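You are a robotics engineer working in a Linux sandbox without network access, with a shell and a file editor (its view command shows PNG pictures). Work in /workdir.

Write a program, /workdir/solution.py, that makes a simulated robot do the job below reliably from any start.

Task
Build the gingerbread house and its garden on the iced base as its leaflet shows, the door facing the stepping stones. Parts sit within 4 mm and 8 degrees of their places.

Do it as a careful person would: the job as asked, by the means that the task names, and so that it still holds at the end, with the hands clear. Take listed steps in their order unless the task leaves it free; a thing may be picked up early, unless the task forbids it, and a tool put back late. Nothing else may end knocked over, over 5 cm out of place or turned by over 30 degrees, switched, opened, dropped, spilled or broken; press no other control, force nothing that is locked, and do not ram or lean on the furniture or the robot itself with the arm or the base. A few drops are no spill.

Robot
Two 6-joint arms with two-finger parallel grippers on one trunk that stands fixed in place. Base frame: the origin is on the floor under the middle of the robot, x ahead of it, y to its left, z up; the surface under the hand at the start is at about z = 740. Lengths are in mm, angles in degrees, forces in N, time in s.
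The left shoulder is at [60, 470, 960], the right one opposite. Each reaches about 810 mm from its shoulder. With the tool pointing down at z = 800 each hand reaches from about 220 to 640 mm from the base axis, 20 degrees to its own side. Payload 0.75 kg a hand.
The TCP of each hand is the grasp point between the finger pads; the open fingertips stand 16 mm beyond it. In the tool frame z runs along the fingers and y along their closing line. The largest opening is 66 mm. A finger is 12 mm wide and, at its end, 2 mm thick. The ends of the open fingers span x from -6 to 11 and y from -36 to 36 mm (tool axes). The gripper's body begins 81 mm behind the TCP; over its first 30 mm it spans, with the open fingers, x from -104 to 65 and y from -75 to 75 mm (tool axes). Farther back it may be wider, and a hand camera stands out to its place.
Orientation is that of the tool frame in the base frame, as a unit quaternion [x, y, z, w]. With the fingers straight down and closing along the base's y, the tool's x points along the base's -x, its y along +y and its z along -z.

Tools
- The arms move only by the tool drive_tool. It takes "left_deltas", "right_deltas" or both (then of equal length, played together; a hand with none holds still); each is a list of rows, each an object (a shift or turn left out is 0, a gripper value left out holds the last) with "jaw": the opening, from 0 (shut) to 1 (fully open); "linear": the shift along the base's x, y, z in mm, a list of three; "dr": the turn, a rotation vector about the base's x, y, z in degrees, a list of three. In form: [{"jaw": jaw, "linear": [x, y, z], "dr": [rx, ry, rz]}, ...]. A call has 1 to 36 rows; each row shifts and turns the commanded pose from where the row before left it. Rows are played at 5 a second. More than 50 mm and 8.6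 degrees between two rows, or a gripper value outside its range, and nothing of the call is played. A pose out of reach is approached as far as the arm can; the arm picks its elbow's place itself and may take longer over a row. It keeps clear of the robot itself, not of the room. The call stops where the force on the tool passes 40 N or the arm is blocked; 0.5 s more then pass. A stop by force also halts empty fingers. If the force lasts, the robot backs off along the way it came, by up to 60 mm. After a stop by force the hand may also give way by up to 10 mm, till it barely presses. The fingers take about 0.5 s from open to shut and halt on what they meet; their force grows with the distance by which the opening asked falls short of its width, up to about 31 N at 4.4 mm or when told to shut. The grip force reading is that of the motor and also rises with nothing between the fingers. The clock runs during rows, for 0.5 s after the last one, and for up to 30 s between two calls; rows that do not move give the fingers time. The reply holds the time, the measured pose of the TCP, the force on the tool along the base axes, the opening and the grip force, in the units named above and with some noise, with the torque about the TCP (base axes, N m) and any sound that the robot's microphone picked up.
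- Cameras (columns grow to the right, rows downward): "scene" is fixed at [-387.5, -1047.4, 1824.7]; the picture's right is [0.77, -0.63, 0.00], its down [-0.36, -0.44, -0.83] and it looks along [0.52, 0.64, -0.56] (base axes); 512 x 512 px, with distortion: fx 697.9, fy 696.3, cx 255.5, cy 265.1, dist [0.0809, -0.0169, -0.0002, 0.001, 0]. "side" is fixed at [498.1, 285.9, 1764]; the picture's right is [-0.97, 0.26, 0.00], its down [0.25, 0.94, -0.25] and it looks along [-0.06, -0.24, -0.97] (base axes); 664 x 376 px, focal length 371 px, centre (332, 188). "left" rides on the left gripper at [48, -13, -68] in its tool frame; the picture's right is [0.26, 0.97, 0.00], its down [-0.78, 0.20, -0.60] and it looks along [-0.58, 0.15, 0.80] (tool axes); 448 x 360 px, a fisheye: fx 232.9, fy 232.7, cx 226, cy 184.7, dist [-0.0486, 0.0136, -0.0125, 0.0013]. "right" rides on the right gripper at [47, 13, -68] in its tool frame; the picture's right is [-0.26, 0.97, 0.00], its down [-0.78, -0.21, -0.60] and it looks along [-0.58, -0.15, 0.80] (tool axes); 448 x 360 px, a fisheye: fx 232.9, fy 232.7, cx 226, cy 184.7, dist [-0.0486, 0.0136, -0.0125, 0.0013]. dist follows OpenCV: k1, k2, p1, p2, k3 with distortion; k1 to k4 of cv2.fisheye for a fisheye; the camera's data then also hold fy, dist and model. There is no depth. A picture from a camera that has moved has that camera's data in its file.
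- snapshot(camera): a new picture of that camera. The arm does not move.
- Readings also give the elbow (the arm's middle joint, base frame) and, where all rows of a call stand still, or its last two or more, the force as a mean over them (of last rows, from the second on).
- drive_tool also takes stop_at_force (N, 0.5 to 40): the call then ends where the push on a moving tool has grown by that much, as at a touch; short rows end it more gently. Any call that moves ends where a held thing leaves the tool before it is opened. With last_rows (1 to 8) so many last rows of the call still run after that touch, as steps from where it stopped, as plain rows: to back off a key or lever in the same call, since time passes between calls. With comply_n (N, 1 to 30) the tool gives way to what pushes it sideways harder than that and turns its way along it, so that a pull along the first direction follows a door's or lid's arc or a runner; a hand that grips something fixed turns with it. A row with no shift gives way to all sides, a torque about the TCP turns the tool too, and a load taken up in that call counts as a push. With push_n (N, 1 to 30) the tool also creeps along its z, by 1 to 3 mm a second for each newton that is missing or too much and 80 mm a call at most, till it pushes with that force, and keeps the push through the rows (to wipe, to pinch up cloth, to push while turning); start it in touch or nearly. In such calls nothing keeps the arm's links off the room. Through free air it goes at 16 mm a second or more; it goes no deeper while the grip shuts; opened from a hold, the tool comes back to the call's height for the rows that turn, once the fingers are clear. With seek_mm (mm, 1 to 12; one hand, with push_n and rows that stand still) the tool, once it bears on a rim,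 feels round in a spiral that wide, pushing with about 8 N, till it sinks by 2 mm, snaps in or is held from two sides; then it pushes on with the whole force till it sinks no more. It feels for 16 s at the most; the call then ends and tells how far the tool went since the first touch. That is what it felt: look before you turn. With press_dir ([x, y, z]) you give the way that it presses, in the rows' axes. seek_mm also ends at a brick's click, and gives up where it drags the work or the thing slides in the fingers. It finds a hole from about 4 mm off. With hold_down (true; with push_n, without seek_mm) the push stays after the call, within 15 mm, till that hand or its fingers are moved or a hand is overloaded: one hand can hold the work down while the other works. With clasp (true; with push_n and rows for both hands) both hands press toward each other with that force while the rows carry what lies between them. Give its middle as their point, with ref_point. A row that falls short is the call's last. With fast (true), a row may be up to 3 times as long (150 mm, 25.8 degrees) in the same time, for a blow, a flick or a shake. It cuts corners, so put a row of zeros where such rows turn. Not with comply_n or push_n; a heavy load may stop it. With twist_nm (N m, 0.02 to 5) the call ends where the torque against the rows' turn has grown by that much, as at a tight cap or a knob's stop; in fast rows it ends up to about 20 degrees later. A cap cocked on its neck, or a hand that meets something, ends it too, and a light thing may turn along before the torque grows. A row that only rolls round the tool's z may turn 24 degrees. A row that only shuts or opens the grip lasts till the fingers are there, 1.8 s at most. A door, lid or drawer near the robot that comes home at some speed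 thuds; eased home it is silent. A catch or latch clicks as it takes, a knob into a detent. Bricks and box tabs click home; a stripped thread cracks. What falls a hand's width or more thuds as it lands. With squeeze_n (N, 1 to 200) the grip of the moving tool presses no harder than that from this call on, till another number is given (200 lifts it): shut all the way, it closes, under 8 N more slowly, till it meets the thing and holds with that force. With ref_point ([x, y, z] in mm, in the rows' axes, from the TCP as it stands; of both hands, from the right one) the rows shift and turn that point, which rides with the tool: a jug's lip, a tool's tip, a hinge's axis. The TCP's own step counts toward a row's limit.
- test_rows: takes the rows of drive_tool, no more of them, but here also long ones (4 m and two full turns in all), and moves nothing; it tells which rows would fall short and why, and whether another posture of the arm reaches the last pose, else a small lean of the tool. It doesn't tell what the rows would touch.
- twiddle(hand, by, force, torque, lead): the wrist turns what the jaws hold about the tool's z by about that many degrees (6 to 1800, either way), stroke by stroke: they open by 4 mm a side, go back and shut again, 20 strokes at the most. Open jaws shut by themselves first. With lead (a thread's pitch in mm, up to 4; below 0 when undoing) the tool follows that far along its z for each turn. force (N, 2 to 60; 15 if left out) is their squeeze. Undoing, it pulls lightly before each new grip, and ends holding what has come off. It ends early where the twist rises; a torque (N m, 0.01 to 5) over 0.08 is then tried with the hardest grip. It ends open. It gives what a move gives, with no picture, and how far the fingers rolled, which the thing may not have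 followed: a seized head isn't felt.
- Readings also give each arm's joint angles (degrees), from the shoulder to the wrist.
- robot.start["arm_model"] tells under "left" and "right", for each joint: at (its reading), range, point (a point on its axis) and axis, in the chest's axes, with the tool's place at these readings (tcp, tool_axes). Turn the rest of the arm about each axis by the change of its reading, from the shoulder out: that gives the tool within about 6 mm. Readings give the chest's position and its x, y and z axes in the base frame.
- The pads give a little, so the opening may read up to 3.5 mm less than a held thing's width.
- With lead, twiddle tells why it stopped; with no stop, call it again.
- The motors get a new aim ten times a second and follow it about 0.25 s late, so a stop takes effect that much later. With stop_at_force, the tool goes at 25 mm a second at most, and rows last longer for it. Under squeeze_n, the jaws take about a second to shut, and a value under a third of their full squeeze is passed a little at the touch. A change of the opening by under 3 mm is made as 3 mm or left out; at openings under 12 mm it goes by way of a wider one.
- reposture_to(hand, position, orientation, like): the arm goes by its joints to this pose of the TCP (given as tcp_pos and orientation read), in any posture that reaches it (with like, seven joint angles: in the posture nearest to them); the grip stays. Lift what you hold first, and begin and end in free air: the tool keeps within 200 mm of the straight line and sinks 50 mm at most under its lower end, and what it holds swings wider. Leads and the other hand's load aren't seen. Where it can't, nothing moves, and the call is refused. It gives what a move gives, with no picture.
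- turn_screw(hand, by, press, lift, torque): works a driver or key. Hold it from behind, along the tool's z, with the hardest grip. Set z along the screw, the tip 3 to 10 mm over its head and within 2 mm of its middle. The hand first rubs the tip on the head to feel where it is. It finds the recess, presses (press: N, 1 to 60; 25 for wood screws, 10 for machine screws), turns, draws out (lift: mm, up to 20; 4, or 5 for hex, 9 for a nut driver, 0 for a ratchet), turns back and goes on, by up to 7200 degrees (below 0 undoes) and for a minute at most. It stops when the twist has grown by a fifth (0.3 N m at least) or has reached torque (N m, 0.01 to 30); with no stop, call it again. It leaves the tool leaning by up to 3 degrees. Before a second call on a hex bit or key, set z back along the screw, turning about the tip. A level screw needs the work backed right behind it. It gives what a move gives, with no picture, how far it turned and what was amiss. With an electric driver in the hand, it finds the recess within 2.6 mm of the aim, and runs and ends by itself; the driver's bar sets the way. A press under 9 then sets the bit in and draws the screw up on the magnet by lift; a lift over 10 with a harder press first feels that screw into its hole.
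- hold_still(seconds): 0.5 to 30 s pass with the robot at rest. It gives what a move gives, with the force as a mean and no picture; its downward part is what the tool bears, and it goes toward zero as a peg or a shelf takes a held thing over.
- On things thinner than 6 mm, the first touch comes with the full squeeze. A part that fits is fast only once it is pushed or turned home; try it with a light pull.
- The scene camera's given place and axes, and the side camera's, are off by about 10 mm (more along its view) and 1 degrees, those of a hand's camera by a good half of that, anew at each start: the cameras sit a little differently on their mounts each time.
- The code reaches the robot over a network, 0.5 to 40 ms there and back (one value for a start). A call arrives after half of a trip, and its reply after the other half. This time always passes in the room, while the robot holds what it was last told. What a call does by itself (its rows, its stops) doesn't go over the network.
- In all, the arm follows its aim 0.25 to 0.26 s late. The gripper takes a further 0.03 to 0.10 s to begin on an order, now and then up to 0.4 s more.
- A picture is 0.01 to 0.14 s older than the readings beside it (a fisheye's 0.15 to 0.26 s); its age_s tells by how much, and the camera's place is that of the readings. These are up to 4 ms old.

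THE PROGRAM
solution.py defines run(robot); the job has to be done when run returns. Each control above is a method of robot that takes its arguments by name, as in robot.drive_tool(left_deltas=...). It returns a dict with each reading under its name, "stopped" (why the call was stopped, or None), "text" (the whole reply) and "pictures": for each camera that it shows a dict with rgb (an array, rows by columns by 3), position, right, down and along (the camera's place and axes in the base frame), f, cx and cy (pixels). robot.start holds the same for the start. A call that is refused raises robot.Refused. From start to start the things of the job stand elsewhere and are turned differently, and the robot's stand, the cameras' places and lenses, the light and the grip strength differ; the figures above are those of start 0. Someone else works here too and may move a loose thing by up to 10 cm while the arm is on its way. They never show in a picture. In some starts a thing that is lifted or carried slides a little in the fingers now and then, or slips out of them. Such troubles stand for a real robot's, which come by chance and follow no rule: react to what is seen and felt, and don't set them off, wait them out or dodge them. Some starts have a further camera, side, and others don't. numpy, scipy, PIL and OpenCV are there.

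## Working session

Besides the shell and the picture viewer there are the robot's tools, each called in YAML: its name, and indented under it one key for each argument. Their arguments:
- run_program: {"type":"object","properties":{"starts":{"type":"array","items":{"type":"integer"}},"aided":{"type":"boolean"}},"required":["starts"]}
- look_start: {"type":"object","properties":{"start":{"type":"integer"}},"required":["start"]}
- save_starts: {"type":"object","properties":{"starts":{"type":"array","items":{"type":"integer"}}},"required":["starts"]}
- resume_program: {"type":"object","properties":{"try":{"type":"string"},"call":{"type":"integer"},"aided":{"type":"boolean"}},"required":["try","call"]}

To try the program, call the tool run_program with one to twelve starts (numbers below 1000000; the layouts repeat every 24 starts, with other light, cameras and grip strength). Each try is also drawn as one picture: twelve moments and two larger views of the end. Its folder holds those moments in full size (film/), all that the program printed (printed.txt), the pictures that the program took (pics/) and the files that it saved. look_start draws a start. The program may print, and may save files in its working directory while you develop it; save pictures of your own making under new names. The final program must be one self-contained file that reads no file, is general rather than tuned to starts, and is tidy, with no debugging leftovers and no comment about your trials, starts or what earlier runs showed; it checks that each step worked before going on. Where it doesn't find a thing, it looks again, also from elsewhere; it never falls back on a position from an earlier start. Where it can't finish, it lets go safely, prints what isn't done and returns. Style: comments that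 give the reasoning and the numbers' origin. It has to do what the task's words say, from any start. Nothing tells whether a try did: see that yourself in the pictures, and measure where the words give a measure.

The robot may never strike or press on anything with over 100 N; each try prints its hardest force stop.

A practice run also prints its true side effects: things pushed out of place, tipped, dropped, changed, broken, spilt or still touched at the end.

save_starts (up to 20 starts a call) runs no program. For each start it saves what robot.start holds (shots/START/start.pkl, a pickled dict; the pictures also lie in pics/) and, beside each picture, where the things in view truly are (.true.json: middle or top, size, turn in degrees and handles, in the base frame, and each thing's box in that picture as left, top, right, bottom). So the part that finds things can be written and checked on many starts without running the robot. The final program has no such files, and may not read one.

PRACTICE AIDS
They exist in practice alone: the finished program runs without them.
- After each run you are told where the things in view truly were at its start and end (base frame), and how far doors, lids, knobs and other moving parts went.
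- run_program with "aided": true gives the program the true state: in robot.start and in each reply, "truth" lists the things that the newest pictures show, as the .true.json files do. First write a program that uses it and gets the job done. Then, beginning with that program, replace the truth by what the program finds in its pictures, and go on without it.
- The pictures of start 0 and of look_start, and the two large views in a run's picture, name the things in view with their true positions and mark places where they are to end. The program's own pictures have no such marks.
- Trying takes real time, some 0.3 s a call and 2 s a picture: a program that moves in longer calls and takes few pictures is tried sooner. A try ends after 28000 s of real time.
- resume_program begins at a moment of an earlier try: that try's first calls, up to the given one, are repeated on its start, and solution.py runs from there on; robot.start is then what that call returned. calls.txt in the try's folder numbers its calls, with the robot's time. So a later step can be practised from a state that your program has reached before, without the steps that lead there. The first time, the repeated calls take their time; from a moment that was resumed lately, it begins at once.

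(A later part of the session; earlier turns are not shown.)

```bash
cd /workdir; cat src/i_survey.py
```

```text
# ---------------------------------------------------------------------------------------------
# Finding things
# ---------------------------------------------------------------------------------------------

def upright(kind, pose):
    """Whether this is a plate that stands in a slot."""
    return kind in PLATES and pose[2, 2] > 0.8 and pose[2, 3] > TABLE + RACK_FLOOR / 2


def misfit(thing, pose):
    """How far a part is from a pose: mm at its middle, and degrees. A round part may spin."""
    angle = norm(difference(thing.pose, pose)[3:])
    if SOLIDS[thing.kind][0].thick is None:
        angle = angle_between(thing.pose[:3, 2], pose[:3, 2])
    return norm(thing.centre - apply(pose, thing.middle)), angle


class Surveyor(Bench):
    """The bench, with the means to find out what stands where."""
    # Points to look at so that the pictures cover all of the table that the arms can reach.
    LOOKOUTS = [(500, -40), (290, -40), (660, -130), (660, -360), (470, -230), (480, -420),
                (280, -330), (280, 180), (430, 290), (610, 270)]

    def __init__(self, robot):
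        super().__init__(robot)
        self.calibration = Calibration(self.arms)
        self.missing = []   # the parts whose place is not known
        self.overviews = 0

    def base_in(self, view):
        """The base's pose in one view, free in all six ways: the camera's own errors go in too."""
        others = self.standing(self.base) + [arm.load for arm in self.arms if arm.load]
        if self.base:
            fit = Fit('base', self.base.pose, [view], [4, 4, 3, 1, 1, 1.5], others)
            if fit.match > 0.75 and fit.count > 60:
                return fit
        fits = [Fit('base', pose, [view], [8, 8, 12, 4, 4, 2])
                for pose in sweep('base', flat(0, 0, 0), [view])]
        fits = [fit for fit in fits if fit.match > 0.7 and fit.count > 90]
        return max(fits, key=lambda fit: fit.match * fit.count, default=None)

    def calibrate(self, rounds):
        """Look at the base from postures as unlike each other as may be."""
        for arm in self.arms:
            seen, lookouts = [], itertools.cycle([(520, -30), (480, 90), (520, -130), (360, 0)])

            def unlike(ways, q):
                apart = [norm((q - earlier) * [1.5, 1.5, 1, 1, 1, 0.5]) for earlier in seen]
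                steep = angle_between(ways, Z)
                return np.maximum(steep - 35, 0) / 4 - (np.min(apart, 0) / 12 if seen else 0)

            fit = self.base
            for _ in range(rounds + 5):
                spot = np.r_[self.base.centre[:2] if fit else next(lookouts), TABLE + BASE_TOP + 1]
                view = self.look(spot, [arm], (215, 260, 340) if fit else (300, 380), unlike)
                fit = self.base_in(view)
                if fit:
                    seen.append(arm.q)
                    self.place_base(self.calibration.add(arm, view, fit))
                    self.weigh_colours(arm, view, fit)
                if len(seen) == rounds:
                    break
            else:
                raise Trouble('the iced base was not found')

    def weigh_colours(self, arm, view, fit):
        """The icing is white: it tells the camera's colour cast."""
        x, y = grid(span(-120, 120, 12), span(-84, 84, 12))
        points = apply(fit.pose, np.c_[x, y, 0 * x + BASE_TOP])
        pixels = view.project(points[view.shows(points, self.standing(self.base))])
        rgb = sample(view.rgb, pixels[None])[0]
        rgb = rgb[(rgb.max(1) < 250) & (rgb[:, 2] > np.median(rgb[:, 2]) - 15)]
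        if len(rgb) > 20:
            self.balance[arm] = (self.balance[arm] + np.median(rgb[:, 1:2] / rgb, axis=0)) / 2

    def place_base(self, pose):
        if not self.base:
            self.base = Thing('base', pose)
            self.things.append(self.base)
        for thing in self.things:
            if thing.seat is not None:
                thing.pose = pose @ thing.seat
        self.base.pose = pose

    def fit(self, kind, guess, views, but=(), loose=1.0):
        """Fit a thing that rests on something: it slides and turns more than it tips or rises."""
        pivot, spread = shift(*Thing(kind, guess).centre), [3, 3, 1, 1.5, 1.5, 3]
        if upright(kind, guess):
            pivot, spread = guess, [3, 1, 0.7, 3, 1, 1.5]
        elif kind == 'lollipop':
            down = TABLE + BALL_RADIUS - guess[2, 3]   # a ball that is so low lies on the table
            guess = raised(guess, down * (down > -5))
            pivot, spread = shift(*guess[:3, 3]), [3, 3, 0.2 if down > -5 else 2, 6, 6, 6]
        elif kind not in RESTS:
            spread = [3, 3, 0.2, 0.03, 0.03, 2]
        others = [thing for thing in self.things if thing not in but]
        return Fit(kind, guess, views, loose * np.array(spread), others, pivot)

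    def survey(self):
        """Find the kit's holders and all its parts."""
        self.things, self.missing = [self.base], [kind for kind, _ in PARTS]
        views = self.overview()
        guesses = flat(*grid(span(730, 930, 4), span(-150, 250, 4)), 0)   # it faces the robot
        self.things.append(self.best_fit(
            'leaflet', guesses[[agreements('leaflet', guesses, views, 3).argmax()]], views).thing)
        self.find_rack(views)
        self.far_end, self.left_end = np.inf, self.rack.centre[1] + 125
        guesses = sweep('block', flat(0, 0, 0), views, self.things, 3, self.resting_on(False, 30))
        self.things.append(self.best_fit('block', guesses, views).thing)
        self.right_end = self.things[-1].centre[1] - 115   # the table ends soon after the block
        self.find_missing(views)
        self.floor = TABLE

    def overview(self):
        """Pictures of the whole table, each time from other places."""
        offset = 45 * bool(self.overviews) * turn(2, 137.5 * self.overviews)[:3, 0]
        views, self.overviews = [], self.overviews + 1
        for spot in self.LOOKOUTS:
            with contextlib.suppress(Trouble):
                views.append(self.look([*spot, TABLE + 20] + offset, distances=(260, 300, 340)))
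        return views

    def best_fit(self, kind, guesses, views, but=(), least=0.25):
        fits = [self.fit(kind, guess, views, but) for guess in guesses]
        if not fits or max(fit.match for fit in fits) < least:
            raise Trouble(f'the {kind} was not found')
        return max((fit for fit in fits if fit.match >= least), key=lambda fit: fit.evidence)

    def rack_views(self, pose):
        """Slanting views: from above, a plate is a mere line, and a bare slot passes for a fence."""
        pose = pose @ turn(2, 180 * (pose[0, 0] < 0))
        return [self.look(apply(pose, [x, 0, 50]), distances=(200, 240, 280),
                          wish=from_side(Z - lean * pose[:3, 0], 0.4))
                for x, lean in ((-110, 1.1), (-60, 0.6), (20, 0.6), (100, 0.6))]

    def find_rack(self, views):
        """Find the rack and its plates, adding to the views."""
        rough = self.best_fit('rack', sweep('rack', flat(0, 0, 0), views, self.things, 1), views,
                              least=0).pose
        views += self.rack_views(rough)
        # One slot looks like the next, so only the rack's ends tell where its middle is, and it
        # takes the plates to tell which parts of it are in sight.
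        guesses, known = rough @ shift(span(-82, 82, 41)), len(self.things)
        self.rack = self.best_fit('rack', guesses, views[-4:]).thing
        self.things.append(self.rack)
        self.find_racked(views)
        slots = np.array([thing.pose[:3, 3] for thing in self.things[known + 1:]]).reshape(-1, 3)
        holding = (np.abs(apply(inverse(guesses), slots)[..., 0]) < 135).all(1)
        self.rack.pose = self.best_fit('rack', guesses[holding], views[-4:], [self.rack]).pose
        self.find_racked(views)

    def find_missing(self, views):
        self.find_racked(views)
        for x, lean in ((100, -0.5), (-100, -0.8), (0, 0.5), (100, 0.5)):   # plates hide each other
            if set(self.missing) & set(PLATES):
                with contextlib.suppress(Trouble):
                    way = np.sign(self.rack.pose[0, 0]) * self.rack.pose[:3, 0]
                    spots = self.rack.centre + x * way + np.outer((-30, 0, 30), Y) + 55 * Z
                    views = views + [self.look(spots, wish=from_side(Z + lean * way, 0.3))]
                    self.find_racked(views[-1:])
        for kind in sorted(self.missing, key=lambda kind: kind == 'stem'):   # the faintest is last
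            with contextlib.suppress(Trouble):
                self.things.append(Thing(kind, self.search(kind, views)))
                self.missing.remove(kind)

    def resting_on(self, holder, margin=4.0):
        """Tells where something can lie: on the bare table, or else on a holder's bare top."""
        things = self.standing()

        def allowed(ground):
            low, high = (ground * [1, 1, 0] + (TABLE + height) * Z for height in (3, 24))
            if holder:
                taken = [t.distance(high, margin) < margin for t in things if t.kind in RESTS]
                return ~np.any(taken, axis=0) & np.any(
                    [t.distance(low, 0.1) <= 0 for t in things if t.kind in HOLDERS], axis=0)
            return np.all([t.distance(low, margin) >= margin for t in things]
                          + [ground[..., 1] < self.left_end], axis=0)
        return allowed

    def find_racked(self, views):
        """Look for the missing plates in the rack's slots, in the views that face each slot best."""
        fits = []
        for slot in RACK_SLOTS:
            line = apply(self.rack.pose, np.c_[[slot] * 9, span(-88, 88, 22), [45] * 9])

            def worth(view):
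                ways = view.eye - line
                facing = np.minimum(np.abs(unit(ways) @ self.rack.pose[:3, 0]), 0.55)
                return view.shows(line, self.things) @ (facing / norm(ways) ** 2)

            best = sorted(views, key=worth)[-4:]
            for kind in sorted(set(self.missing) & set(PLATES)):
                room = 96 - SOLIDS[kind][0].size[0]
                places, leans = grid(span(-room, room, 2), (-9, 0, 9))
                poses = self.rack.pose @ flat(slot, places, 90, RACK_FLOOR) @ turn(0, leans)
                scores = agreements(kind, poses, [view.for_kind(kind, self.things) for view in best], 2)
                while scores.max() > 2.4 * len(best):
                    peak = scores.argmax()
                    scores[np.abs(places - places[peak]) < (100 - room) * 0.6] = 0
                    fits.append(self.fit(kind, poses[peak], best))
        for fit in sorted(fits, key=lambda fit: -fit.evidence):
            if (fit.thing.kind in self.missing and self.plausible(fit.thing)
                    and fit.match > (0.35 if len(views) > 1 else 0.55) and fit.count > 10 + 12 * len(fit.views)):
                self.missing.remove(fit.thing.kind)
                self.things.append(fit.thing)

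    def lying(self, kind, views):
        """Batches of poses at which a part may lie, the likeliest ways of lying first."""
        for holder in (True, False) if kind in ('cap', 'candy stick') else (False, True):
            level, allowed = TABLE + 19 * holder, self.resting_on(holder)
            for rest in RESTS[kind][::-1 if kind == 'stem' else 1]:
                yield sweep(kind, raised(rest, level), views, self.things, 4, allowed)
            if kind in PLATES:   # it may have landed on its foot
                yield sweep(kind, shift(z=level), views, self.things, 4, allowed)
            if kind == 'lollipop':   # over an edge or leaning in the block's hole: go by its ball
                for height, lean in [(BALL_RADIUS, 75)] + [(30, 25)] * holder:
                    for ball in sweep(kind, shift(z=level + height), views, self.things, 1,
                                      allowed):
                        yield ball @ turn(2, span(0, 340, 20)) @ turn(0, lean)
        yield [self.base.pose @ seat for each, seat in PARTS if each == kind]
        yield sweep(kind, raised(RESTS[kind][0], TABLE + 19), views, self.things, 4)

    def search(self, kind, views):
        """The pose of a part of this kind that is not among the known things."""
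        def nearest(spot):
            return [view for view in sorted(views, key=lambda view: norm(view.eye - spot))
                    if view.shows(spot[None])[0]][:3]

        batches = ([self.fit(kind, guess, nearest(Thing(kind, guess).centre)) for guess in batch]
                   for batch in self.lying(kind, views))
        for fits in batches:
            fits = [fit for fit in fits if fit.share > 0.3 and self.plausible(fit.thing)]
            for fit in sorted(fits, key=lambda fit: -fit.share)[:2]:
                fit = self.confirm(fit)
                if fit:
                    return fit.pose
        raise Trouble(f'a {kind} was not found')

    def plausible(self, part):
        """Whether a part can be there: it rests on something, and passes through nothing."""
        core = apply(part.pose, PART_BALLS[part.kind][:, :3])
        skin = apply(part.pose, np.vstack(list(EDGES[part.kind].values()))[:, :3])
        rests = np.min([skin[:, 2] - TABLE] + [thing.distance(skin) for thing in self.things]) < 6
        return rests and all(thing.distance(part.centre[None])[0] > 0 if thing.kind in HOLDERS
                             else (thing.distance(core) < 2).mean() < 0.2 for thing in self.things)

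    def refit(self, kind, guess, views, but=(), looseness=(1, 3, 6)):
        """Fit a part that may have shifted or tipped: ever more loosely till it matches well.

        A plate slides along its slot, and leans in it by up to 12 degrees, or by twice that if it
        was knocked; a lollipop rolls. A loose fit may slide along the line of sight, so it has to
        match clearly better.
        """
        best, steps = (-1, None), [shift()]
        if upright(kind, guess):
            steps += [*turn(0, [-8, 8, -18, 18]), *shift([-10, 10, -20, 20])]
        elif kind == 'lollipop' and len(looseness) > 1:
            steps += [*inverse(guess) @ shift(*guess[:3, 3]) @ turn(2, span(0, 340, 20)) @ turn(0, 80)]
        for loose in looseness:
            for step in steps if loose == looseness[0] else steps[:1]:
                fit = self.fit(kind, guess @ step, views, but, loose)
                if loose > 1:
                    fit = self.fit(kind, fit.pose, views, but, 1.5)
                score = fit.match * (fit.count > 12) - 0.025 * (loose - 1)
                score -= min(norm(difference(shift(), step)) / 400, 0.06)
                best = max(best, (score, fit), key=lambda pair: pair[0])
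                if score > 0.72:
                    break
            if best[0] > (0.45 if upright(kind, guess) else 0.7):
                break
        return best[1]

    def examine(self, thing, enough):
        """Fit a part in a close look. One picture hardly tells distance, so a part that is not
        quite as thought gets a second, from aside. A stem or a lollipop that stands is a mere
        disc from above.
        """
        slant = 28 if thing.kind == 'stem' else 50 * (thing.kind == 'lollipop') * thing.pose[2, 2]

        def first(ways, _):
            return 0.1 * np.abs(angle_between(ways, Z) - slant)

        def aside(ways, q):
            apart = angle_between(ways, views[0].eye - thing.centre)
            return 0.15 * np.abs(apart - 45) + first(ways, q) / 3

        spots, views = apply(thing.pose, PART_BALLS[thing.kind][:, :3]), []
        for wish in (across(thing.pose, 1.0) if upright(thing.kind, thing.pose) else first, aside):
            views.append(self.look(spots, wish=wish, but=[thing]))
            fit = self.refit(thing.kind, thing.pose, views, [thing])
            if fit.match > enough and misfit(thing, fit.pose)[0] < 3.5:
                break
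        return fit

    def confirm(self, fit):
        """Bear a fit out by close looks."""
        least = 0.64 if fit.thing.kind == 'stem' else 0.5   # pale wood may pass for a stem
        try:
            fit = self.examine(fit.thing, 0.8)
            if least - 0.12 < fit.match <= least and self.plausible(fit.thing):
                fit = self.examine(fit.thing, 0.8)
        except Trouble:
            return None
        sure = fit.match > least and fit.count > 20
        if fit.thing.kind == 'cap':   # only the dark hole in its underside tells which way up it is
            view, ring = fit.views[0], apply(turn(2, span(0, 315, 45)), 8 * X)
            red = sample(view.rgb, view.project(fit.thing.centre + 7 * Z + [0 * ring, ring]))[..., 0]
            sure &= (red[0, 0] < 0.6 * np.median(red[1])) == (fit.pose[2, 2] < 0)
        return fit if sure and self.plausible(fit.thing) else None
```

```bash
cd /workdir; cat src/c_shapes.py src/f_arm.py
```

```text
# ---------------------------------------------------------------------------------------------
# The kit's shapes, measured on close-up pictures of its parts
# ---------------------------------------------------------------------------------------------

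class Solid:
    """An outline in x and z, either `thick` along y or else spun about z; its origin is `at`."""
    CELL, RIM = 0.5, 60.0   # the distance map's cell size and how far it extends past the outline

    def __init__(self, half, thick=None, at=(0, 0, 0)):
        half = np.array(half, float)
        self.half, self.thick, self.at = half, thick, np.array(at, float)
        self.outline = np.vstack([half, [p * [-1, 1] for p in half[::-1] if p[0] > 0]])
        self.low, high = self.outline.min(0) - self.RIM, self.outline.max(0) + self.RIM
        inside = np.zeros(np.ceil((high - self.low) / self.CELL).astype(int)[::-1], np.uint8)
        corners = np.round((self.outline - self.low) / self.CELL * 16).astype(np.int32)
        cv2.fillPoly(inside, [corners], 1, shift=4)
        outward, inward = (cv2.distanceTransform(m, cv2.DIST_L2, 5) for m in (1 - inside, inside))
        self.map = (outward - np.maximum(inward - 1, 0)) * self.CELL
        width, bottom, top = half[:, 0].max(), half[:, 1].min(), half[:, 1].max()
        self.centre = self.at + (bottom + top) / 2 * Z
        self.size = np.array([width, thick / 2 if thick else width, (top - bottom) / 2])

    def planar(self, x, z):
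        """Distance from the outline, negative inside; never more than about RIM."""
        rows, columns = self.map.shape
        i = np.clip((z - self.low[1]) / self.CELL + 0.5, 0, rows - 1).astype(np.intp)
        j = np.clip((x - self.low[0]) / self.CELL + 0.5, 0, columns - 1).astype(np.intp)
        return self.map[i, j]

    def distance(self, p):
        p = p - self.at
        if self.thick is None:
            return self.planar(np.hypot(p[..., 0], p[..., 1]), p[..., 2])
        a, b = self.planar(p[..., 0], p[..., 2]), np.abs(p[..., 1]) - self.thick / 2
        return np.hypot(np.maximum(a, 0), np.maximum(b, 0)) + np.minimum(np.maximum(a, b), 0)


def box(x, y, z, at=(0, 0, 0)):
    return Solid([(x / 2, 0), (x / 2, z)], y, at)


# Each kind is a list of solids in one frame: z up, the origin in the middle of its underside
# (a lollipop's in its ball, the candy stick's halfway along).
BALL = 52.0   # from the middle of a lollipop's ball to the end of its stick
BALL_RADIUS, STICK_RADIUS = 11.25, 2.3
KNOB = -6 * X
SOLIDS = {
    'wall': [Solid([(54, 0), (54, 60), (45.6, 60), (44.1, 57), (44.1, 32), (35.9, 32), (35.9, 57),
                    (34.4, 60)], 7)],
    'window gable': [Solid([(36.4, 0), (37.9, 3), (37.9, 23.3), (46.1, 23.3), (46.1, 3), (47.6, 0),
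                            (55.5, 0), (55.5, 20), (59.5, 34), (66.7, 42), (62.8, 45.8),
                            (56, 42.6), (0, 90)], 7)],
    'footed tree': [Solid([(15, 0), (15, 9), (26, 9), (15.5, 31), (20.3, 31), (11, 49.5),
                           (15, 49.5), (7.2, 67), (5.1, 67), (3.6, 64), (3.6, 38)], 6)],
    'pointed tree': [Solid([(3.6, 29.5), (3.6, 3), (5.1, 0), (26, 0), (15.5, 22), (20.3, 22),
                            (11, 40.5), (15, 40.5), (0, 74)], 6)],
    'fence': [Solid([(25, 0), (25, 32), (19.35, 38), (13.7, 32), (13.7, 21), (5.65, 21),
                     (5.65, 32), (0, 38)], 6)],
    # A roof's plate, the pad under it that fits between the gables, and the meringue on top.
    'roof': [box(73, 120, 6.7, 1.8 * Z), box(50, 69, 1.8),
             Solid([(9.4, 8), (9.6, 20), (6.6, 25.3), (0, 31)], at=KNOB)],
    'candy stick': [Solid([(4.5, -55), (4.5, 55)])],
    'lollipop': [Solid([(1.2, -BALL), (STICK_RADIUS, 1.5 - BALL)] + [
        (BALL_RADIUS * np.sin(a), -BALL_RADIUS * np.cos(a)) for a in np.linspace(0.2, np.pi, 16)])],
    'stem': [Solid([(2.6, 0), (4, 2), (4, 14), (9, 14), (9.3, 19), (6.5, 36), (4, 36), (4, 42),
                    (2.4, 44)])],
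    'cap': [Solid([(13.4, 0), (14.8, 2.8), (13.9, 8), (9.3, 15.3)])],
    'base': [box(268, 200, 2), box(256, 188, 18)],
    'rack': [box(277, 198, 16)],
    'block': [box(80, 190, 20)],
    'leaflet': [Solid([(125, 0), (0, 270)], 420)],   # an A3 card that leans back on its stand
}
SOLIDS['door gable'] = [Solid([(0, 39), (6.3, 37.3), (10.8, 32.8), (12.5, 26.5), (12.5, 0)]
                              + [tuple(p) for p in SOLIDS['window gable'][0].half], 7)]
PLATES = ('wall', 'window gable', 'door gable', 'footed tree', 'pointed tree', 'fence')
HOLDERS = ('base', 'rack', 'block')

# The base: x toward the trees, -y toward the fences. Its slots (x, y, size in x and y) and holes
# (x, y, radius) leave a part some 0.6 mm of play to each side.
BASE_TOP, SLOT_DEPTH, HOLE_DEPTH = 18.0, 9.0, 14.0
SLOTS = [(-77, 28, 8.2, 109.3), (7, 28, 8.2, 109.3), (90, 57, 31.3, 7.2), (90, -18, 31.3, 7.2),
         (-95, -81, 51.3, 7.2), (30, -81, 51.3, 7.2), (92, -81, 51.3, 7.2)]
HOLES = [(-85, -52, 2.8), (2, -52, 2.8), (43, -47, 4.4)]
STONES = [(-35, -30, 6.1), (-39, -46, 6.1), (-32, -62, 6.1), (-35, -80, 6.1)]
SUNK, PLANTED = BASE_TOP - SLOT_DEPTH, BASE_TOP - HOLE_DEPTH
PITCH = 40.2   # of the gables' slopes
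# A roof lies on the slopes with its eave in the gables' hooks, scallops hanging down.
ROOF_SEAT = shift(56, 0, BASE_TOP + 42.6) @ turn(1, PITCH) @ shift(-35.7, 0, -1.8)

# The leaflet, picture by picture: what goes where on the base. The order within a picture is free.
LEAFLET = [
    [('wall', flat(x, 28, 90, SUNK)) for x in (-77, 7)],
    [('window gable', flat(-35, 68, 0, BASE_TOP)), ('door gable', flat(-35, -12, 0, BASE_TOP))],
    [('roof', flat(-35, 28, yaw, 0) @ ROOF_SEAT) for yaw in (0, 180)],
    [('candy stick', shift(-35, 28, BASE_TOP + 100) @ turn(0, 90))],
    [('footed tree', flat(90, y, 0, SUNK)) for y in (57, -18)],
    [('pointed tree', flat(90, y, 90, BASE_TOP)) for y in (57, -18)],
    [('stem', shift(43, -47, PLANTED))]
    + [('lollipop', shift(x, -52, PLANTED + BALL)) for x in (-85, 2)],
    [('cap', shift(43, -47, PLANTED + 36))],
    [('fence', flat(x, -81, 0, SUNK)) for x in (-95, 30, 92)],
]
PARTS = sum(LEAFLET, [])
# No finger fits into the groove between the roofs, so the candy stick's seat is where it is let go.
FALL = {'candy stick': 5.8}   # from there to where it comes to rest

# The ways in which a loose part lies on a level top, as its pose over that top; steadiest first.
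RESTS = {kind: [shift(z=SOLIDS[kind][0].thick / 2) @ turn(0, 90)] for kind in PLATES}
RESTS.update({'roof': [shift()], 'candy stick': [shift(z=4.5) @ turn(0, 90)],
              'lollipop': [shift(z=BALL_RADIUS) @ turn(0, 79.8)],
              'stem': [shift(z=9.2) @ turn(0, 99.4) @ shift(z=-19), shift()],
              'cap': [shift(), shift(z=15.3) @ turn(0, 180)]})


class Thing:
    """Something on the table or in a hand."""

    def __init__(self, kind, pose):
        self.kind, self.pose = kind, pose
        self.seat = None   # once built in: its pose on the base
        self.lost = False   # it is not at its pose any more
        self.cramped = False   # no grasp was found for it where it lies
        solids = SOLIDS[kind]
        low = np.min([solid.centre - solid.size for solid in solids], axis=0)
        high = np.max([solid.centre + solid.size for solid in solids], axis=0)
        self.middle, self.size = (low + high) / 2, (high - low) / 2

    @property
    def centre(self):
        return apply(self.pose, self.middle)

    def distance(self, points, within=55.0):
        """From the surface, negative inside; past `within` the bounding box stands in for it."""
        local = (points - self.pose[:3, 3]) @ self.pose[:3, :3]
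        out = norm(np.maximum(np.abs(local - self.middle) - self.size, 0))
        near = out < within
        out[near] = np.min([solid.distance(local[near]) for solid in SOLIDS[self.kind]], axis=0)
        return out


# ---------------------------------------------------------------------------------------------
# The hand as a cloud of balls (x, y, z, radius in the tool frame)
# ---------------------------------------------------------------------------------------------

TIP_X, TIP_Z, TIP_HALF = 3.3, 15.5, 5.4   # middle and half width of a fingertip's edge


def finger_balls():
    """A finger is a wedge that widens by 0.3 and thickens by 0.36 mm for each mm from its tip."""
    balls = []
    for depth in (1, 3, 6, 10, 14, 19, 25, 32, 40, 50, 60, 72, 85):
        grown = min(depth, 68)
        radius, half = 1 + 0.14 * grown, TIP_HALF + 0.3 * grown
        for x in np.linspace(radius - half, half - radius, 4):
            balls.append((TIP_X - 0.03 * grown + x, 0.08 * grown + radius, TIP_Z - depth, radius))
    return np.array(balls)


FINGER = finger_balls()
BODY = np.array([(0, y, -97, 21) for y in span(-57, 57, 19)]                     # rail
                + [(0, 0, z, 34) for z in (-125, -160, -195)]                    # motor, wrist
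                + [(-45, 0, -122, 20), (-80, -6, -116, 26), (-80, 6, -116, 26)]  # housing
                + [(50, y, -73, 14) for y in (-13, 13)] + [(35, 0, -95, 16)])    # camera


HAND_BALLS = np.vstack([FINGER, FINGER * [1, -1, 1, 1], BODY])
OPEN = 66.0   # the largest opening


def hand_balls(gap):
    """The balls at one opening, or at each of many."""
    sides = np.repeat([0.5, -0.5, 0], [len(FINGER), len(FINGER), len(BODY)])
    return HAND_BALLS + np.multiply.outer(gap, np.outer(sides, [0, 1, 0, 0]))


def carried(pose, balls):
    points = apply(pose, balls[..., :3])
    return np.concatenate([points, np.broadcast_to(balls[..., 3:], points.shape[:-1] + (1,))], -1)


def part_balls(solid):
    """Balls along a solid's rim, or along its axis if it is round."""
    if solid.thick is None:
        heights = np.linspace(solid.half[0, 1], solid.half[-1, 1], 14)[1:-1]
        return np.c_[0 * heights, 0 * heights, heights, np.interp(heights, *solid.half.T[::-1])]
    points, normals = along(np.vstack([solid.outline, solid.outline[:1]]), 14)
    radius = min(solid.size)
    if solid.size[2] == radius:   # a slab that lies flat
        x, y = grid(*(np.linspace(radius - s, s - radius, 6) for s in solid.size[:2]))
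        return np.c_[x, y, 0 * x + radius, 0 * x + radius]
    return np.insert(points - radius * normals, [1, 2], [0, radius], axis=1)


def along(corners, step):
    """Points along an open, anticlockwise 2D polyline, each with its outward normal."""
    points, normals = [], []
    for a, b in zip(corners[:-1], corners[1:]):
        count = max(1, round(norm(b - a) / step))
        points += [a + (b - a) * (k + 0.5) / count for k in range(count)]
        normals += [unit(b - a)[::-1] * [1, -1]] * count
    return np.array(points), np.array(normals)


FOREARM_BALLS = np.array([(0, 0, z, 38.0) for z in span(0, 300, 37.5)])
PART_BALLS = {kind: np.vstack([part_balls(solid) + [*solid.at, 0] for solid in solids])
              for kind, solids in SOLIDS.items()}


# ---------------------------------------------------------------------------------------------
# One arm
# ---------------------------------------------------------------------------------------------

# Plates need a firm hold, or they turn between the pads. Sweets crack under the full squeeze, and
# soft ones keep a dent from 7 N on, which a light squeeze passes a little at the touch.
SQUEEZE = {**dict.fromkeys(PLATES, 25.0),
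           'roof': 7.0, 'candy stick': 7.0, 'lollipop': 6.0, 'stem': 4.0, 'cap': 4.0}
# The squeezes of two hands add up, and from about 55 N they crush a plate. A taker's first touch
# may come with the full squeeze whatever limit is set, so the giver eases off to this before.
EASED = 6.0


class Arm(Chain):
    """Drives the true tool pose: the joint readings plus `zero`, which calibration finds."""
    # Measured against the readings: a joint sticks till its order leads it by so many degrees.
    STICK = np.array([0.15, 0.9, 0.35, 0.15, 0.19, 0.14])

    def __init__(self, robot, name):
        super().__init__(name)
        self.robot, self.name = robot, name
        self.zero, self.trim, self.stick = np.zeros(6), np.zeros(6), self.STICK
        self.load, self.hold = None, None   # the thing in the hand, and its pose in the tool frame
        self.grasp, self.width = None, 0.0   # the tool's pose on it as meant, and its width there
        self.faults = 0   # how often the load has failed to go in with this hold
        self.claim = None   # postures that the other arm has to keep out of
        self.read(robot.start)
        picture = robot.start['pictures'][name]
        camera = shift(*picture['position'])
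        camera[:3, :3] = Rotation.from_matrix(
            np.transpose([picture[axis] for axis in ('right', 'down', 'along')])).as_matrix()
        self.mount = self.given_mount = inverse(self.pose) @ camera
        self.home = shift(300, -300 * self.sign, 1000) @ aim(35 * self.sign)
        self.order = self.pose   # the pose that the robot is commanded to

    def read(self, reply):
        """The joint angles come rounded to 0.1 degrees; the tool's reading sharpens them."""
        q = np.delete(reply[f'{self.name}_joint angles'], 2)
        tool = shift(*reply[f'{self.name}_tcp_pos'])
        tool[:3, :3] = Rotation.from_quat(reply[f'{self.name}_orientation']).as_matrix()
        self.reading = q + np.linalg.lstsq(
            np.vstack([np.eye(6), self.jacobian(q)]),
            np.r_[np.zeros(6), difference(self.forward(q), tool)], rcond=None)[0]
        self.gap, self.force = reply[f'{self.name}_finger_gap'], reply[f'{self.name}_grip_force']
        if self.load:
            self.load.pose = self.pose @ self.hold

    @property
    def q(self):
        return self.reading + self.zero

    @property
    def pose(self):
        return self.forward(self.q)

    def balls(self, q=None, gap=None, loaded=True):
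        """The hand, the forearm and the load as balls in the room, for one or many postures."""
        frames = self.links(self.q if q is None else q)
        hand = hand_balls(self.gap if gap is None else gap)
        if self.load and loaded:
            hand = np.vstack([hand, carried(self.hold, PART_BALLS[self.load.kind])])
        return np.concatenate([carried(frames[-1], hand), carried(frames[2], FOREARM_BALLS)], -2)

    def reserved(self):
        """The balls where the arm is, and where it has said that it is about to go."""
        postures = self.q if self.claim is None else np.vstack([self.q, self.claim])
        return self.balls(postures).reshape(-1, 4)

    def holds(self, width):
        """Whether the fingers stand on something that wide. The pads give by some millimetres."""
        return 0.6 * width - 2 < self.gap < width + 2.5

    def check_load(self):
        if self.load and not self.holds(self.width):
            self.load.lost, self.load = True, None
            raise Trouble(f'the {self.name} hand has lost its load')

    def anchor(self):
        """Command the arm, in absolute terms, to where it stands.

        Rows are relative, and the robot drops without a word what it cannot do of them: near a
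        limit, near itself, after a stop. All later rows would then be off by as much.
        """
        q = np.clip(self.solve(self.pose), JOINT_LOW, JOINT_HIGH)
        order = self.order_for(q)
        with contextlib.suppress(self.robot.Refused):   # the other hand may be too near
            self.read(self.robot.reposture_to(
                hand=self.name, position=order[:3, 3].tolist(),
                orientation=Rotation.from_matrix(order[:3, :3]).as_quat().tolist(),
                like=np.insert(q - self.zero, 2, 0).tolist()))
            self.order = order

    def play(self, orders, gap=None, lag=35.0, **options):
        """Send poses (as the robot reads them) as rows. The tool may trail them by `lag`."""
        rows, poses = [], [self.order]
        for order in orders:
            step = difference(poses[-1], order)
            count = int(max(norm(step[:3]) / 49, norm(step[3:]) / 8.5)) + 1
            row = {'linear': (step[:3] / count).tolist(), 'dr': (step[3:] / count).tolist()}
            rows += [row if gap is None else {**row, 'jaw': min(gap / OPEN, 1.0)}] * count
            poses += [moved(order, -step * k / count) for k in reversed(range(count))]
        for first in range(0, len(rows), 36):
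            reply = self.robot.drive_tool(**{f'{self.name}_deltas': rows[first:first + 36]},
                                          **options)
            self.read(reply)
            self.order = poses[min(first + 36, len(rows))]
            behind = apart(self.order, self.forward(self.reading)) > lag
            if reply['stopped'] or behind:
                self.order = self.forward(self.reading)
                self.anchor()
            self.check_load()
            if reply['stopped'] or behind:
                raise Trouble(f'the {self.name} arm did not get there: {reply["stopped"] or "it lags"}')

    def order_for(self, q, lead=0.0):
        """The order that holds the joints at q, where shoulder and elbow sag under the arm."""
        frames = self.links(q)
        levers = [norm(frames[-1][..., :2, 3] + 3 * frames[4][..., :2, 3]
                       - 4 * frames[k][..., :2, 3]) / 4 for k in (1, 2)]
        sag = np.multiply.outer(levers[0], [0, -0.002, 0, 0, 0, 0])
        sag += np.multiply.outer(levers[1], [0, 0, -0.0014, 0, 0, 0])
        return self.forward(q - self.zero + sag + self.trim + lead)

    def follow(self, path, gap=None, free=True):
        """Go through joint postures, one a row, leading each joint by its friction.

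        In free air, what a joint misses by tells its sag and its friction at this place.
        """
        ways = np.transpose([courses(steps) for steps in np.diff([self.q, *path], axis=0).T])
        orders = list(self.order_for(path, self.stick * ways))
        # The last row takes the lead off again, or the joints would creep on.
        self.play(orders + [orders[-1], self.order_for(path[-1])], gap)
        if free and apart(self.forward(path[-1]), self.pose) < 9:   # else something held it back
            miss = 0.25 * np.clip(path[-1] - self.q, -0.6, 0.6)
            self.trim += miss
            self.stick = np.clip(self.stick + miss * ways[-1], 0.5 * self.STICK, 2 * self.STICK)

    def straight(self, pose, pace):
        """Postures along the straight line to a pose, `pace` mm a row and slower at its end."""
        step = difference(self.pose, pose)
        rows = max(norm(step[:3]) / pace, norm(step[3:]) / min(pace, 7.0))
        return self.solve(np.array([moved(self.pose, step * share) for share in eased(rows)]))

    def glide(self, pose, pace=10.0, free=True):
        self.follow(self.straight(pose, pace), free=free)

    def settle(self, pose, within):
        """Try again, a few times at most. Each try scatters by 0.7 mm sideways and 1 mm in height."""
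        for _ in range(3):
            if norm(difference(self.pose, pose) * [1, 1, 0.6, 1, 1, 1]) > within:
                self.follow(self.solve(pose)[None])

    def grip(self, gap, squeeze=18.0):
        self.play([self.order], gap, squeeze_n=squeeze)

    def shut_on(self, kind, width):
        """Returns whether the fingers have met the part."""
        gap = self.gap
        with contextlib.suppress(Trouble):   # a part that rattles between the pads stops the call
            self.grip(0, SQUEEZE[kind])
        return self.gap < gap - 2 and self.holds(width)


def courses(steps):
    """For each of a joint's steps: the way it is going, or 0 where it hardly goes anywhere."""
    runs = np.r_[0, np.cumsum(np.diff(np.sign(steps)) != 0)]
    return np.clip(np.bincount(runs, steps)[runs] / 0.05, -1, 1)


def eased(rows):
    """Shares of a way that takes `rows` rows at full speed, with a soft start and a softer end."""
    speeds = np.r_[0.4, 0.75, np.ones(int(max(np.ceil(rows - 2.4), 0))), 0.7, 0.4, 0.15]
    speeds = speeds if rows > 1.2 else np.array([0.5, 0.5, 0.2])
    return np.cumsum(speeds) / speeds.sum()
```

```bash
cd /workdir; cat tmp/nt.sh; cat tmp/p1.py; cat tmp/e16.py | head -80; grep -n "40 N" runs/038_start1*/note.txt runs/038_start1*/printed.txt | cut -c1-220 | head -30
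```

```text
#!/bin/bash
# nt.sh RUN_startK from to : condensed note
grep -v '\]     aim' /workdir/runs/$1/note.txt | awk -v a=${2:-0} -v b=${3:-9999} '{l=$0; sub(/^\[ */,"",l); split(l,f,/[ \]]+/); if(f[3]>=a&&f[3]<=b) print}' | sed -E 's/^\[ *[0-9]+ +([0-9]+) +([0-9]+)\]/\1 v\2/; s/ +/ /g; s/\[ /[/g; s/ \]/]/g; s/\.( |\])/\1/g' | cut -c1-${W:-170}
from q3 import *
import time
def st(run,i,k):
    V=part(run,0,45)+part(run,i-12,i+3); return V,state(V,45+12,k)
if __name__=='__main__':
  for k,i in ((151,150),(152,186),(155,363)):
    V,b=st('037_start%d'%k,i,k); arm=[a for a in b.arms if a.load][0]; kind,seat=b.todo()[0]; G=GRASPS[kind]
    print(k,kind,arm.name,len(G.costs),'rim',(G.widths>8).sum(),'held',inverse(arm.hold)[:3,2].round(2),inverse(arm.hold)[:3,3].round(0))
    sc=b.seat_costs(kind,seat)
    for a in b.arms:
        ok=np.isfinite(sc[a]); print('  ',a.name,'finite',ok.sum(),'faces',(ok&(G.widths<8)).sum(),'min',sc[a].min().round(1),'tilts',np.unique(np.degrees(np.arctan2(G.tools[ok,0,2],-G.tools[ok,2,2])).round()))
    print('   seating now',b.plan_seating(arm,b.base.pose@seat)[0])
    t0=time.time()
    try: r=b.plan_pass(arm,sc); print('  ok',r[0][:3,2],r[1])
    except Trouble as e: print(e)
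    print(time.time()-t0)
def trace(cls,name,show=lambda s,a,r:''):
    @wrap_method(cls,name)
    def _(f,s,*a,**k):
        try: r=f(s,*a,**k)
        except Trouble as e:
            if not hasattr(e,'told'): e.told=1; say(name,'TROUBLE',e,[(x.name,x.lineno) for x in traceback.extract_tb(e.__traceback__) if x.name not in('_','<lambda>')])
            raise
        t=show(s,a,r)
        if t is not None: say(name,t)
        return r
def tinfo(t): return '%s %s'%(t.kind,t.centre.round())
trace(Handler,'pick',lambda s,a,r:'%s %s %s tilt %.0f gap %.1f slack %.0f'%(r,tinfo(a[0]),a[1].name,angle_between(a[1].pose[:3,2],-Z),a[1].gap,a[1].slack(a[1].pose)))
trace(Handler,'hand_over',lambda s,a,r:'%s'%s.other(a[0]).pose[:3,3].round()); trace(Handler,'put_down',lambda s,a,r:a[1][:3,3].round()); trace(Handler,'drag',lambda s,a,r:'%s %s'%(tinfo(a[0]),a[1]))
trace(Builder,'find_holder',lambda s,a,r:'%s %.0f'%(tinfo(a[0]),yaw_of(a[0].pose)))
LASTFIT=[]
@wrap_method(Fit,'__init__')
def _(f,s,*a,**k): f(s,*a,**k); LASTFIT.append(s); del LASTFIT[:-12]
def finfo(f): return 'm%.2f n%d %s'%(f.match,f.count,f.step.round(1))
STK=[]
_fs=find_stick
def find_stick(views,pose,*a):
    r=_fs(views,pose,*a); STK[:]=['sc %s turn %.0f'%(r[1],angle_between(r[0][:3,2],pose[:3,2]))]; return r
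@wrap_method(Handler,'gauge')
def _(f,s,arm,views):
    LASTFIT.clear(); STK.clear(); r=f(s,arm,views); b=max(LASTFIT,key=lambda x:x.match-.03*LASTFIT.index(x)); at=''
    if LOW:
        Q=inverse(s.base.pose@LOW[0])@arm.load.pose
        at='AT %s'%difference(np.eye(4),Q).round(1) if not STK else 'TIP %s lean %.0f'%((apply(Q,-BALL*Z)+BALL*Z).round(1),angle_between(Q[:3,2],Z))
    say('  gauge v%d'%len(views),'' if r else 'UNSEEN','try%d'%LASTFIT.index(b),finfo(b),*STK,at); return r
trace(Handler,'sight_base',lambda s,a,r:None if min(f.match for f in LASTFIT[-1-len(a[0]):])>.7 and max(norm(f.step[:3]) for f in LASTFIT[-1-len(a[0]):])<2 else ' | '.join('m%.2f n%d %s'%(f.match,f.count,f.step[:3].round(1)) for f in LASTFIT[-1-len(a[0]):]))
trace(Builder,'inspect',lambda s,a,r:tinfo(a[0])+finfo(LASTFIT[-1]))
trace(Builder,'verify',lambda s,a,r:('SEATED ' if a[0].seat is not None else 'UNSEATED ')+tinfo(a[0])+finfo(LASTFIT[-1]))
trace(Builder,'review',lambda s,a,r:'done')
def after(b): pass
trace(Builder,'follow',lambda s,a,r:tinfo(a[0])+finfo(LASTFIT[-1]))
trace(Builder,'take_stock',lambda s,a,r:'missing %s'%s.missing)
trace(Builder,'prepare',lambda s,a,r:'missing %s %s'%(s.missing,[tinfo(t) for t in s.things if t.kind not in PLATES]))
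trace(Builder,'step',lambda s,a,r:None)
@wrap_method(Handler,'close_on')
def _(f,s,arm,thing,grasp,width):
    say('  pregrasp',finfo(LASTFIT[-1]))
    try: f(s,arm,thing,grasp,width)
    finally: say('  closed %.1f/%.0f force %.1f'%(arm.gap,width,NOW['last'][arm.name+'_grip_force']),difference(np.eye(4),inverse(thing.pose@grasp)@arm.pose).round(1))
LOW=[]
@wrap_method(Handler,'lower')
def _(f,s,arm,seat,*a):
    LOW.append(seat); say('lower',arm.load.kind,arm.name,'tilt %.0f slack %.0f'%(angle_between(arm.pose[:3,2],-Z),arm.slack(arm.pose))); B[:]=[s]
    try: return f(s,arm,seat,*a)
    finally: LOW.clear()
B=[]
@wrap_method(Arm,'glide')
def _(f,s,goal,*a,**k):
    f(s,goal,*a,**k)
    if LOW:
        P=inverse(B[0].base.pose@LOW[0]); say('    aim',(P@goal@s.hold)[:3,3].round(1),'err',difference(P@goal@s.hold,P@s.load.pose).round(1))
@wrap_method(Surveyor,'confirm')
def _(f,s,fit):
    r=f(s,fit); say('confirm',fit.thing.kind,fit.thing.centre.round(),round(fit.match,2),bool(r),finfo(LASTFIT[-1]),len(LASTFIT[-1].views)); return r
SKIP=[]; LIMIT=[1e9]; MAXSET=[99]
@wrap_method(Planner,'todo')
def _(f,s): return [p for p in f(s) if p[0] not in SKIP]
@wrap_method(Builder,'step')
def _(f,s):
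    if NOW['t']>LIMIT[0] or s.setbacks>MAXSET[0]: raise TimeoutError('time')
    if len(VIEWS)-DONE[0]>60: dump()
    try: return f(s)
    except Trouble: raise
    except Exception: say(traceback.format_exc()); raise
def layout(robot):
    b=[t for t in robot.start['truth'] if 'base' in t['name']][0]['centre']
    return min(BASES,key=lambda k:norm(np.array(BASES[k])-b[:2]))
HOUSE=['wall','window gable','door gable','roof','candy stick']; GARDEN=[k for k in RESTS if k not in HOUSE]
def run(robot):
    setup(robot); b=Builder(Spy(robot))
    try: b.work(); b.wind_up(); after(b); say('TODO',[k for k,_ in b.todo()])
    except Exception: say(traceback.format_exc()); b.snap(b.arms[0])
    finish()
BASES={0: (505, 56), 1: (556, 67), 2: (472, 41), 3: (449, 77), 4: (506, 42), 5: (544, 73), 6: (509, 30), 7: (552, -20), 8: (552, -70), 9: (447, -7), 10: (509, -70), 11: (556, -12), 12: (566, 28), 13: (527, -49), 14: (538, 37), 15: (531, -86), 16: (632, -109), 17: (537, 42), 18: (535, -165), 19: (536, -48), 20: (538, -41), 21: (538, 41), 22: (539, 89), 23: (563, -21)}
runs/038_start156/note.txt:31:[ 919  538  64] STOP stopped in row 1 (left hand): the force on the tool passed its limit at 40 N (the readings are from after the stop); the commanded pose is now the measured one
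runs/038_start156/note.txt:537:[6323 3081 479] STOP stopped in row 1 (left hand): the force on the tool passed its limit at 40 N (the readings are from after the stop); the commanded pose is now the measured one
runs/038_start156/note.txt:540:[6359 3103 482] STOP stopped in row 1 (left hand): the force on the tool passed its limit at 40 N (the readings are from after the stop); the commanded pose is now the measured one
runs/038_start156/note.txt:543:[6397 3126 485] STOP stopped in row 1 (left hand): the force on the tool passed its limit at 40 N (the readings are from after the stop); the commanded pose is now the measured one
runs/038_start156/note.txt:565:[6504 3191 493] STOP stopped in row 1 (left hand): the force on the tool passed its limit at 40 N (the readings are from after the stop); the commanded pose is now the measured one
runs/038_start160/note.txt:422:[4754 2290 361] STOP stopped in row 1 (left hand): the force on the tool passed its limit at 40 N (the readings are from after the stop); the commanded pose is now the measured one
```

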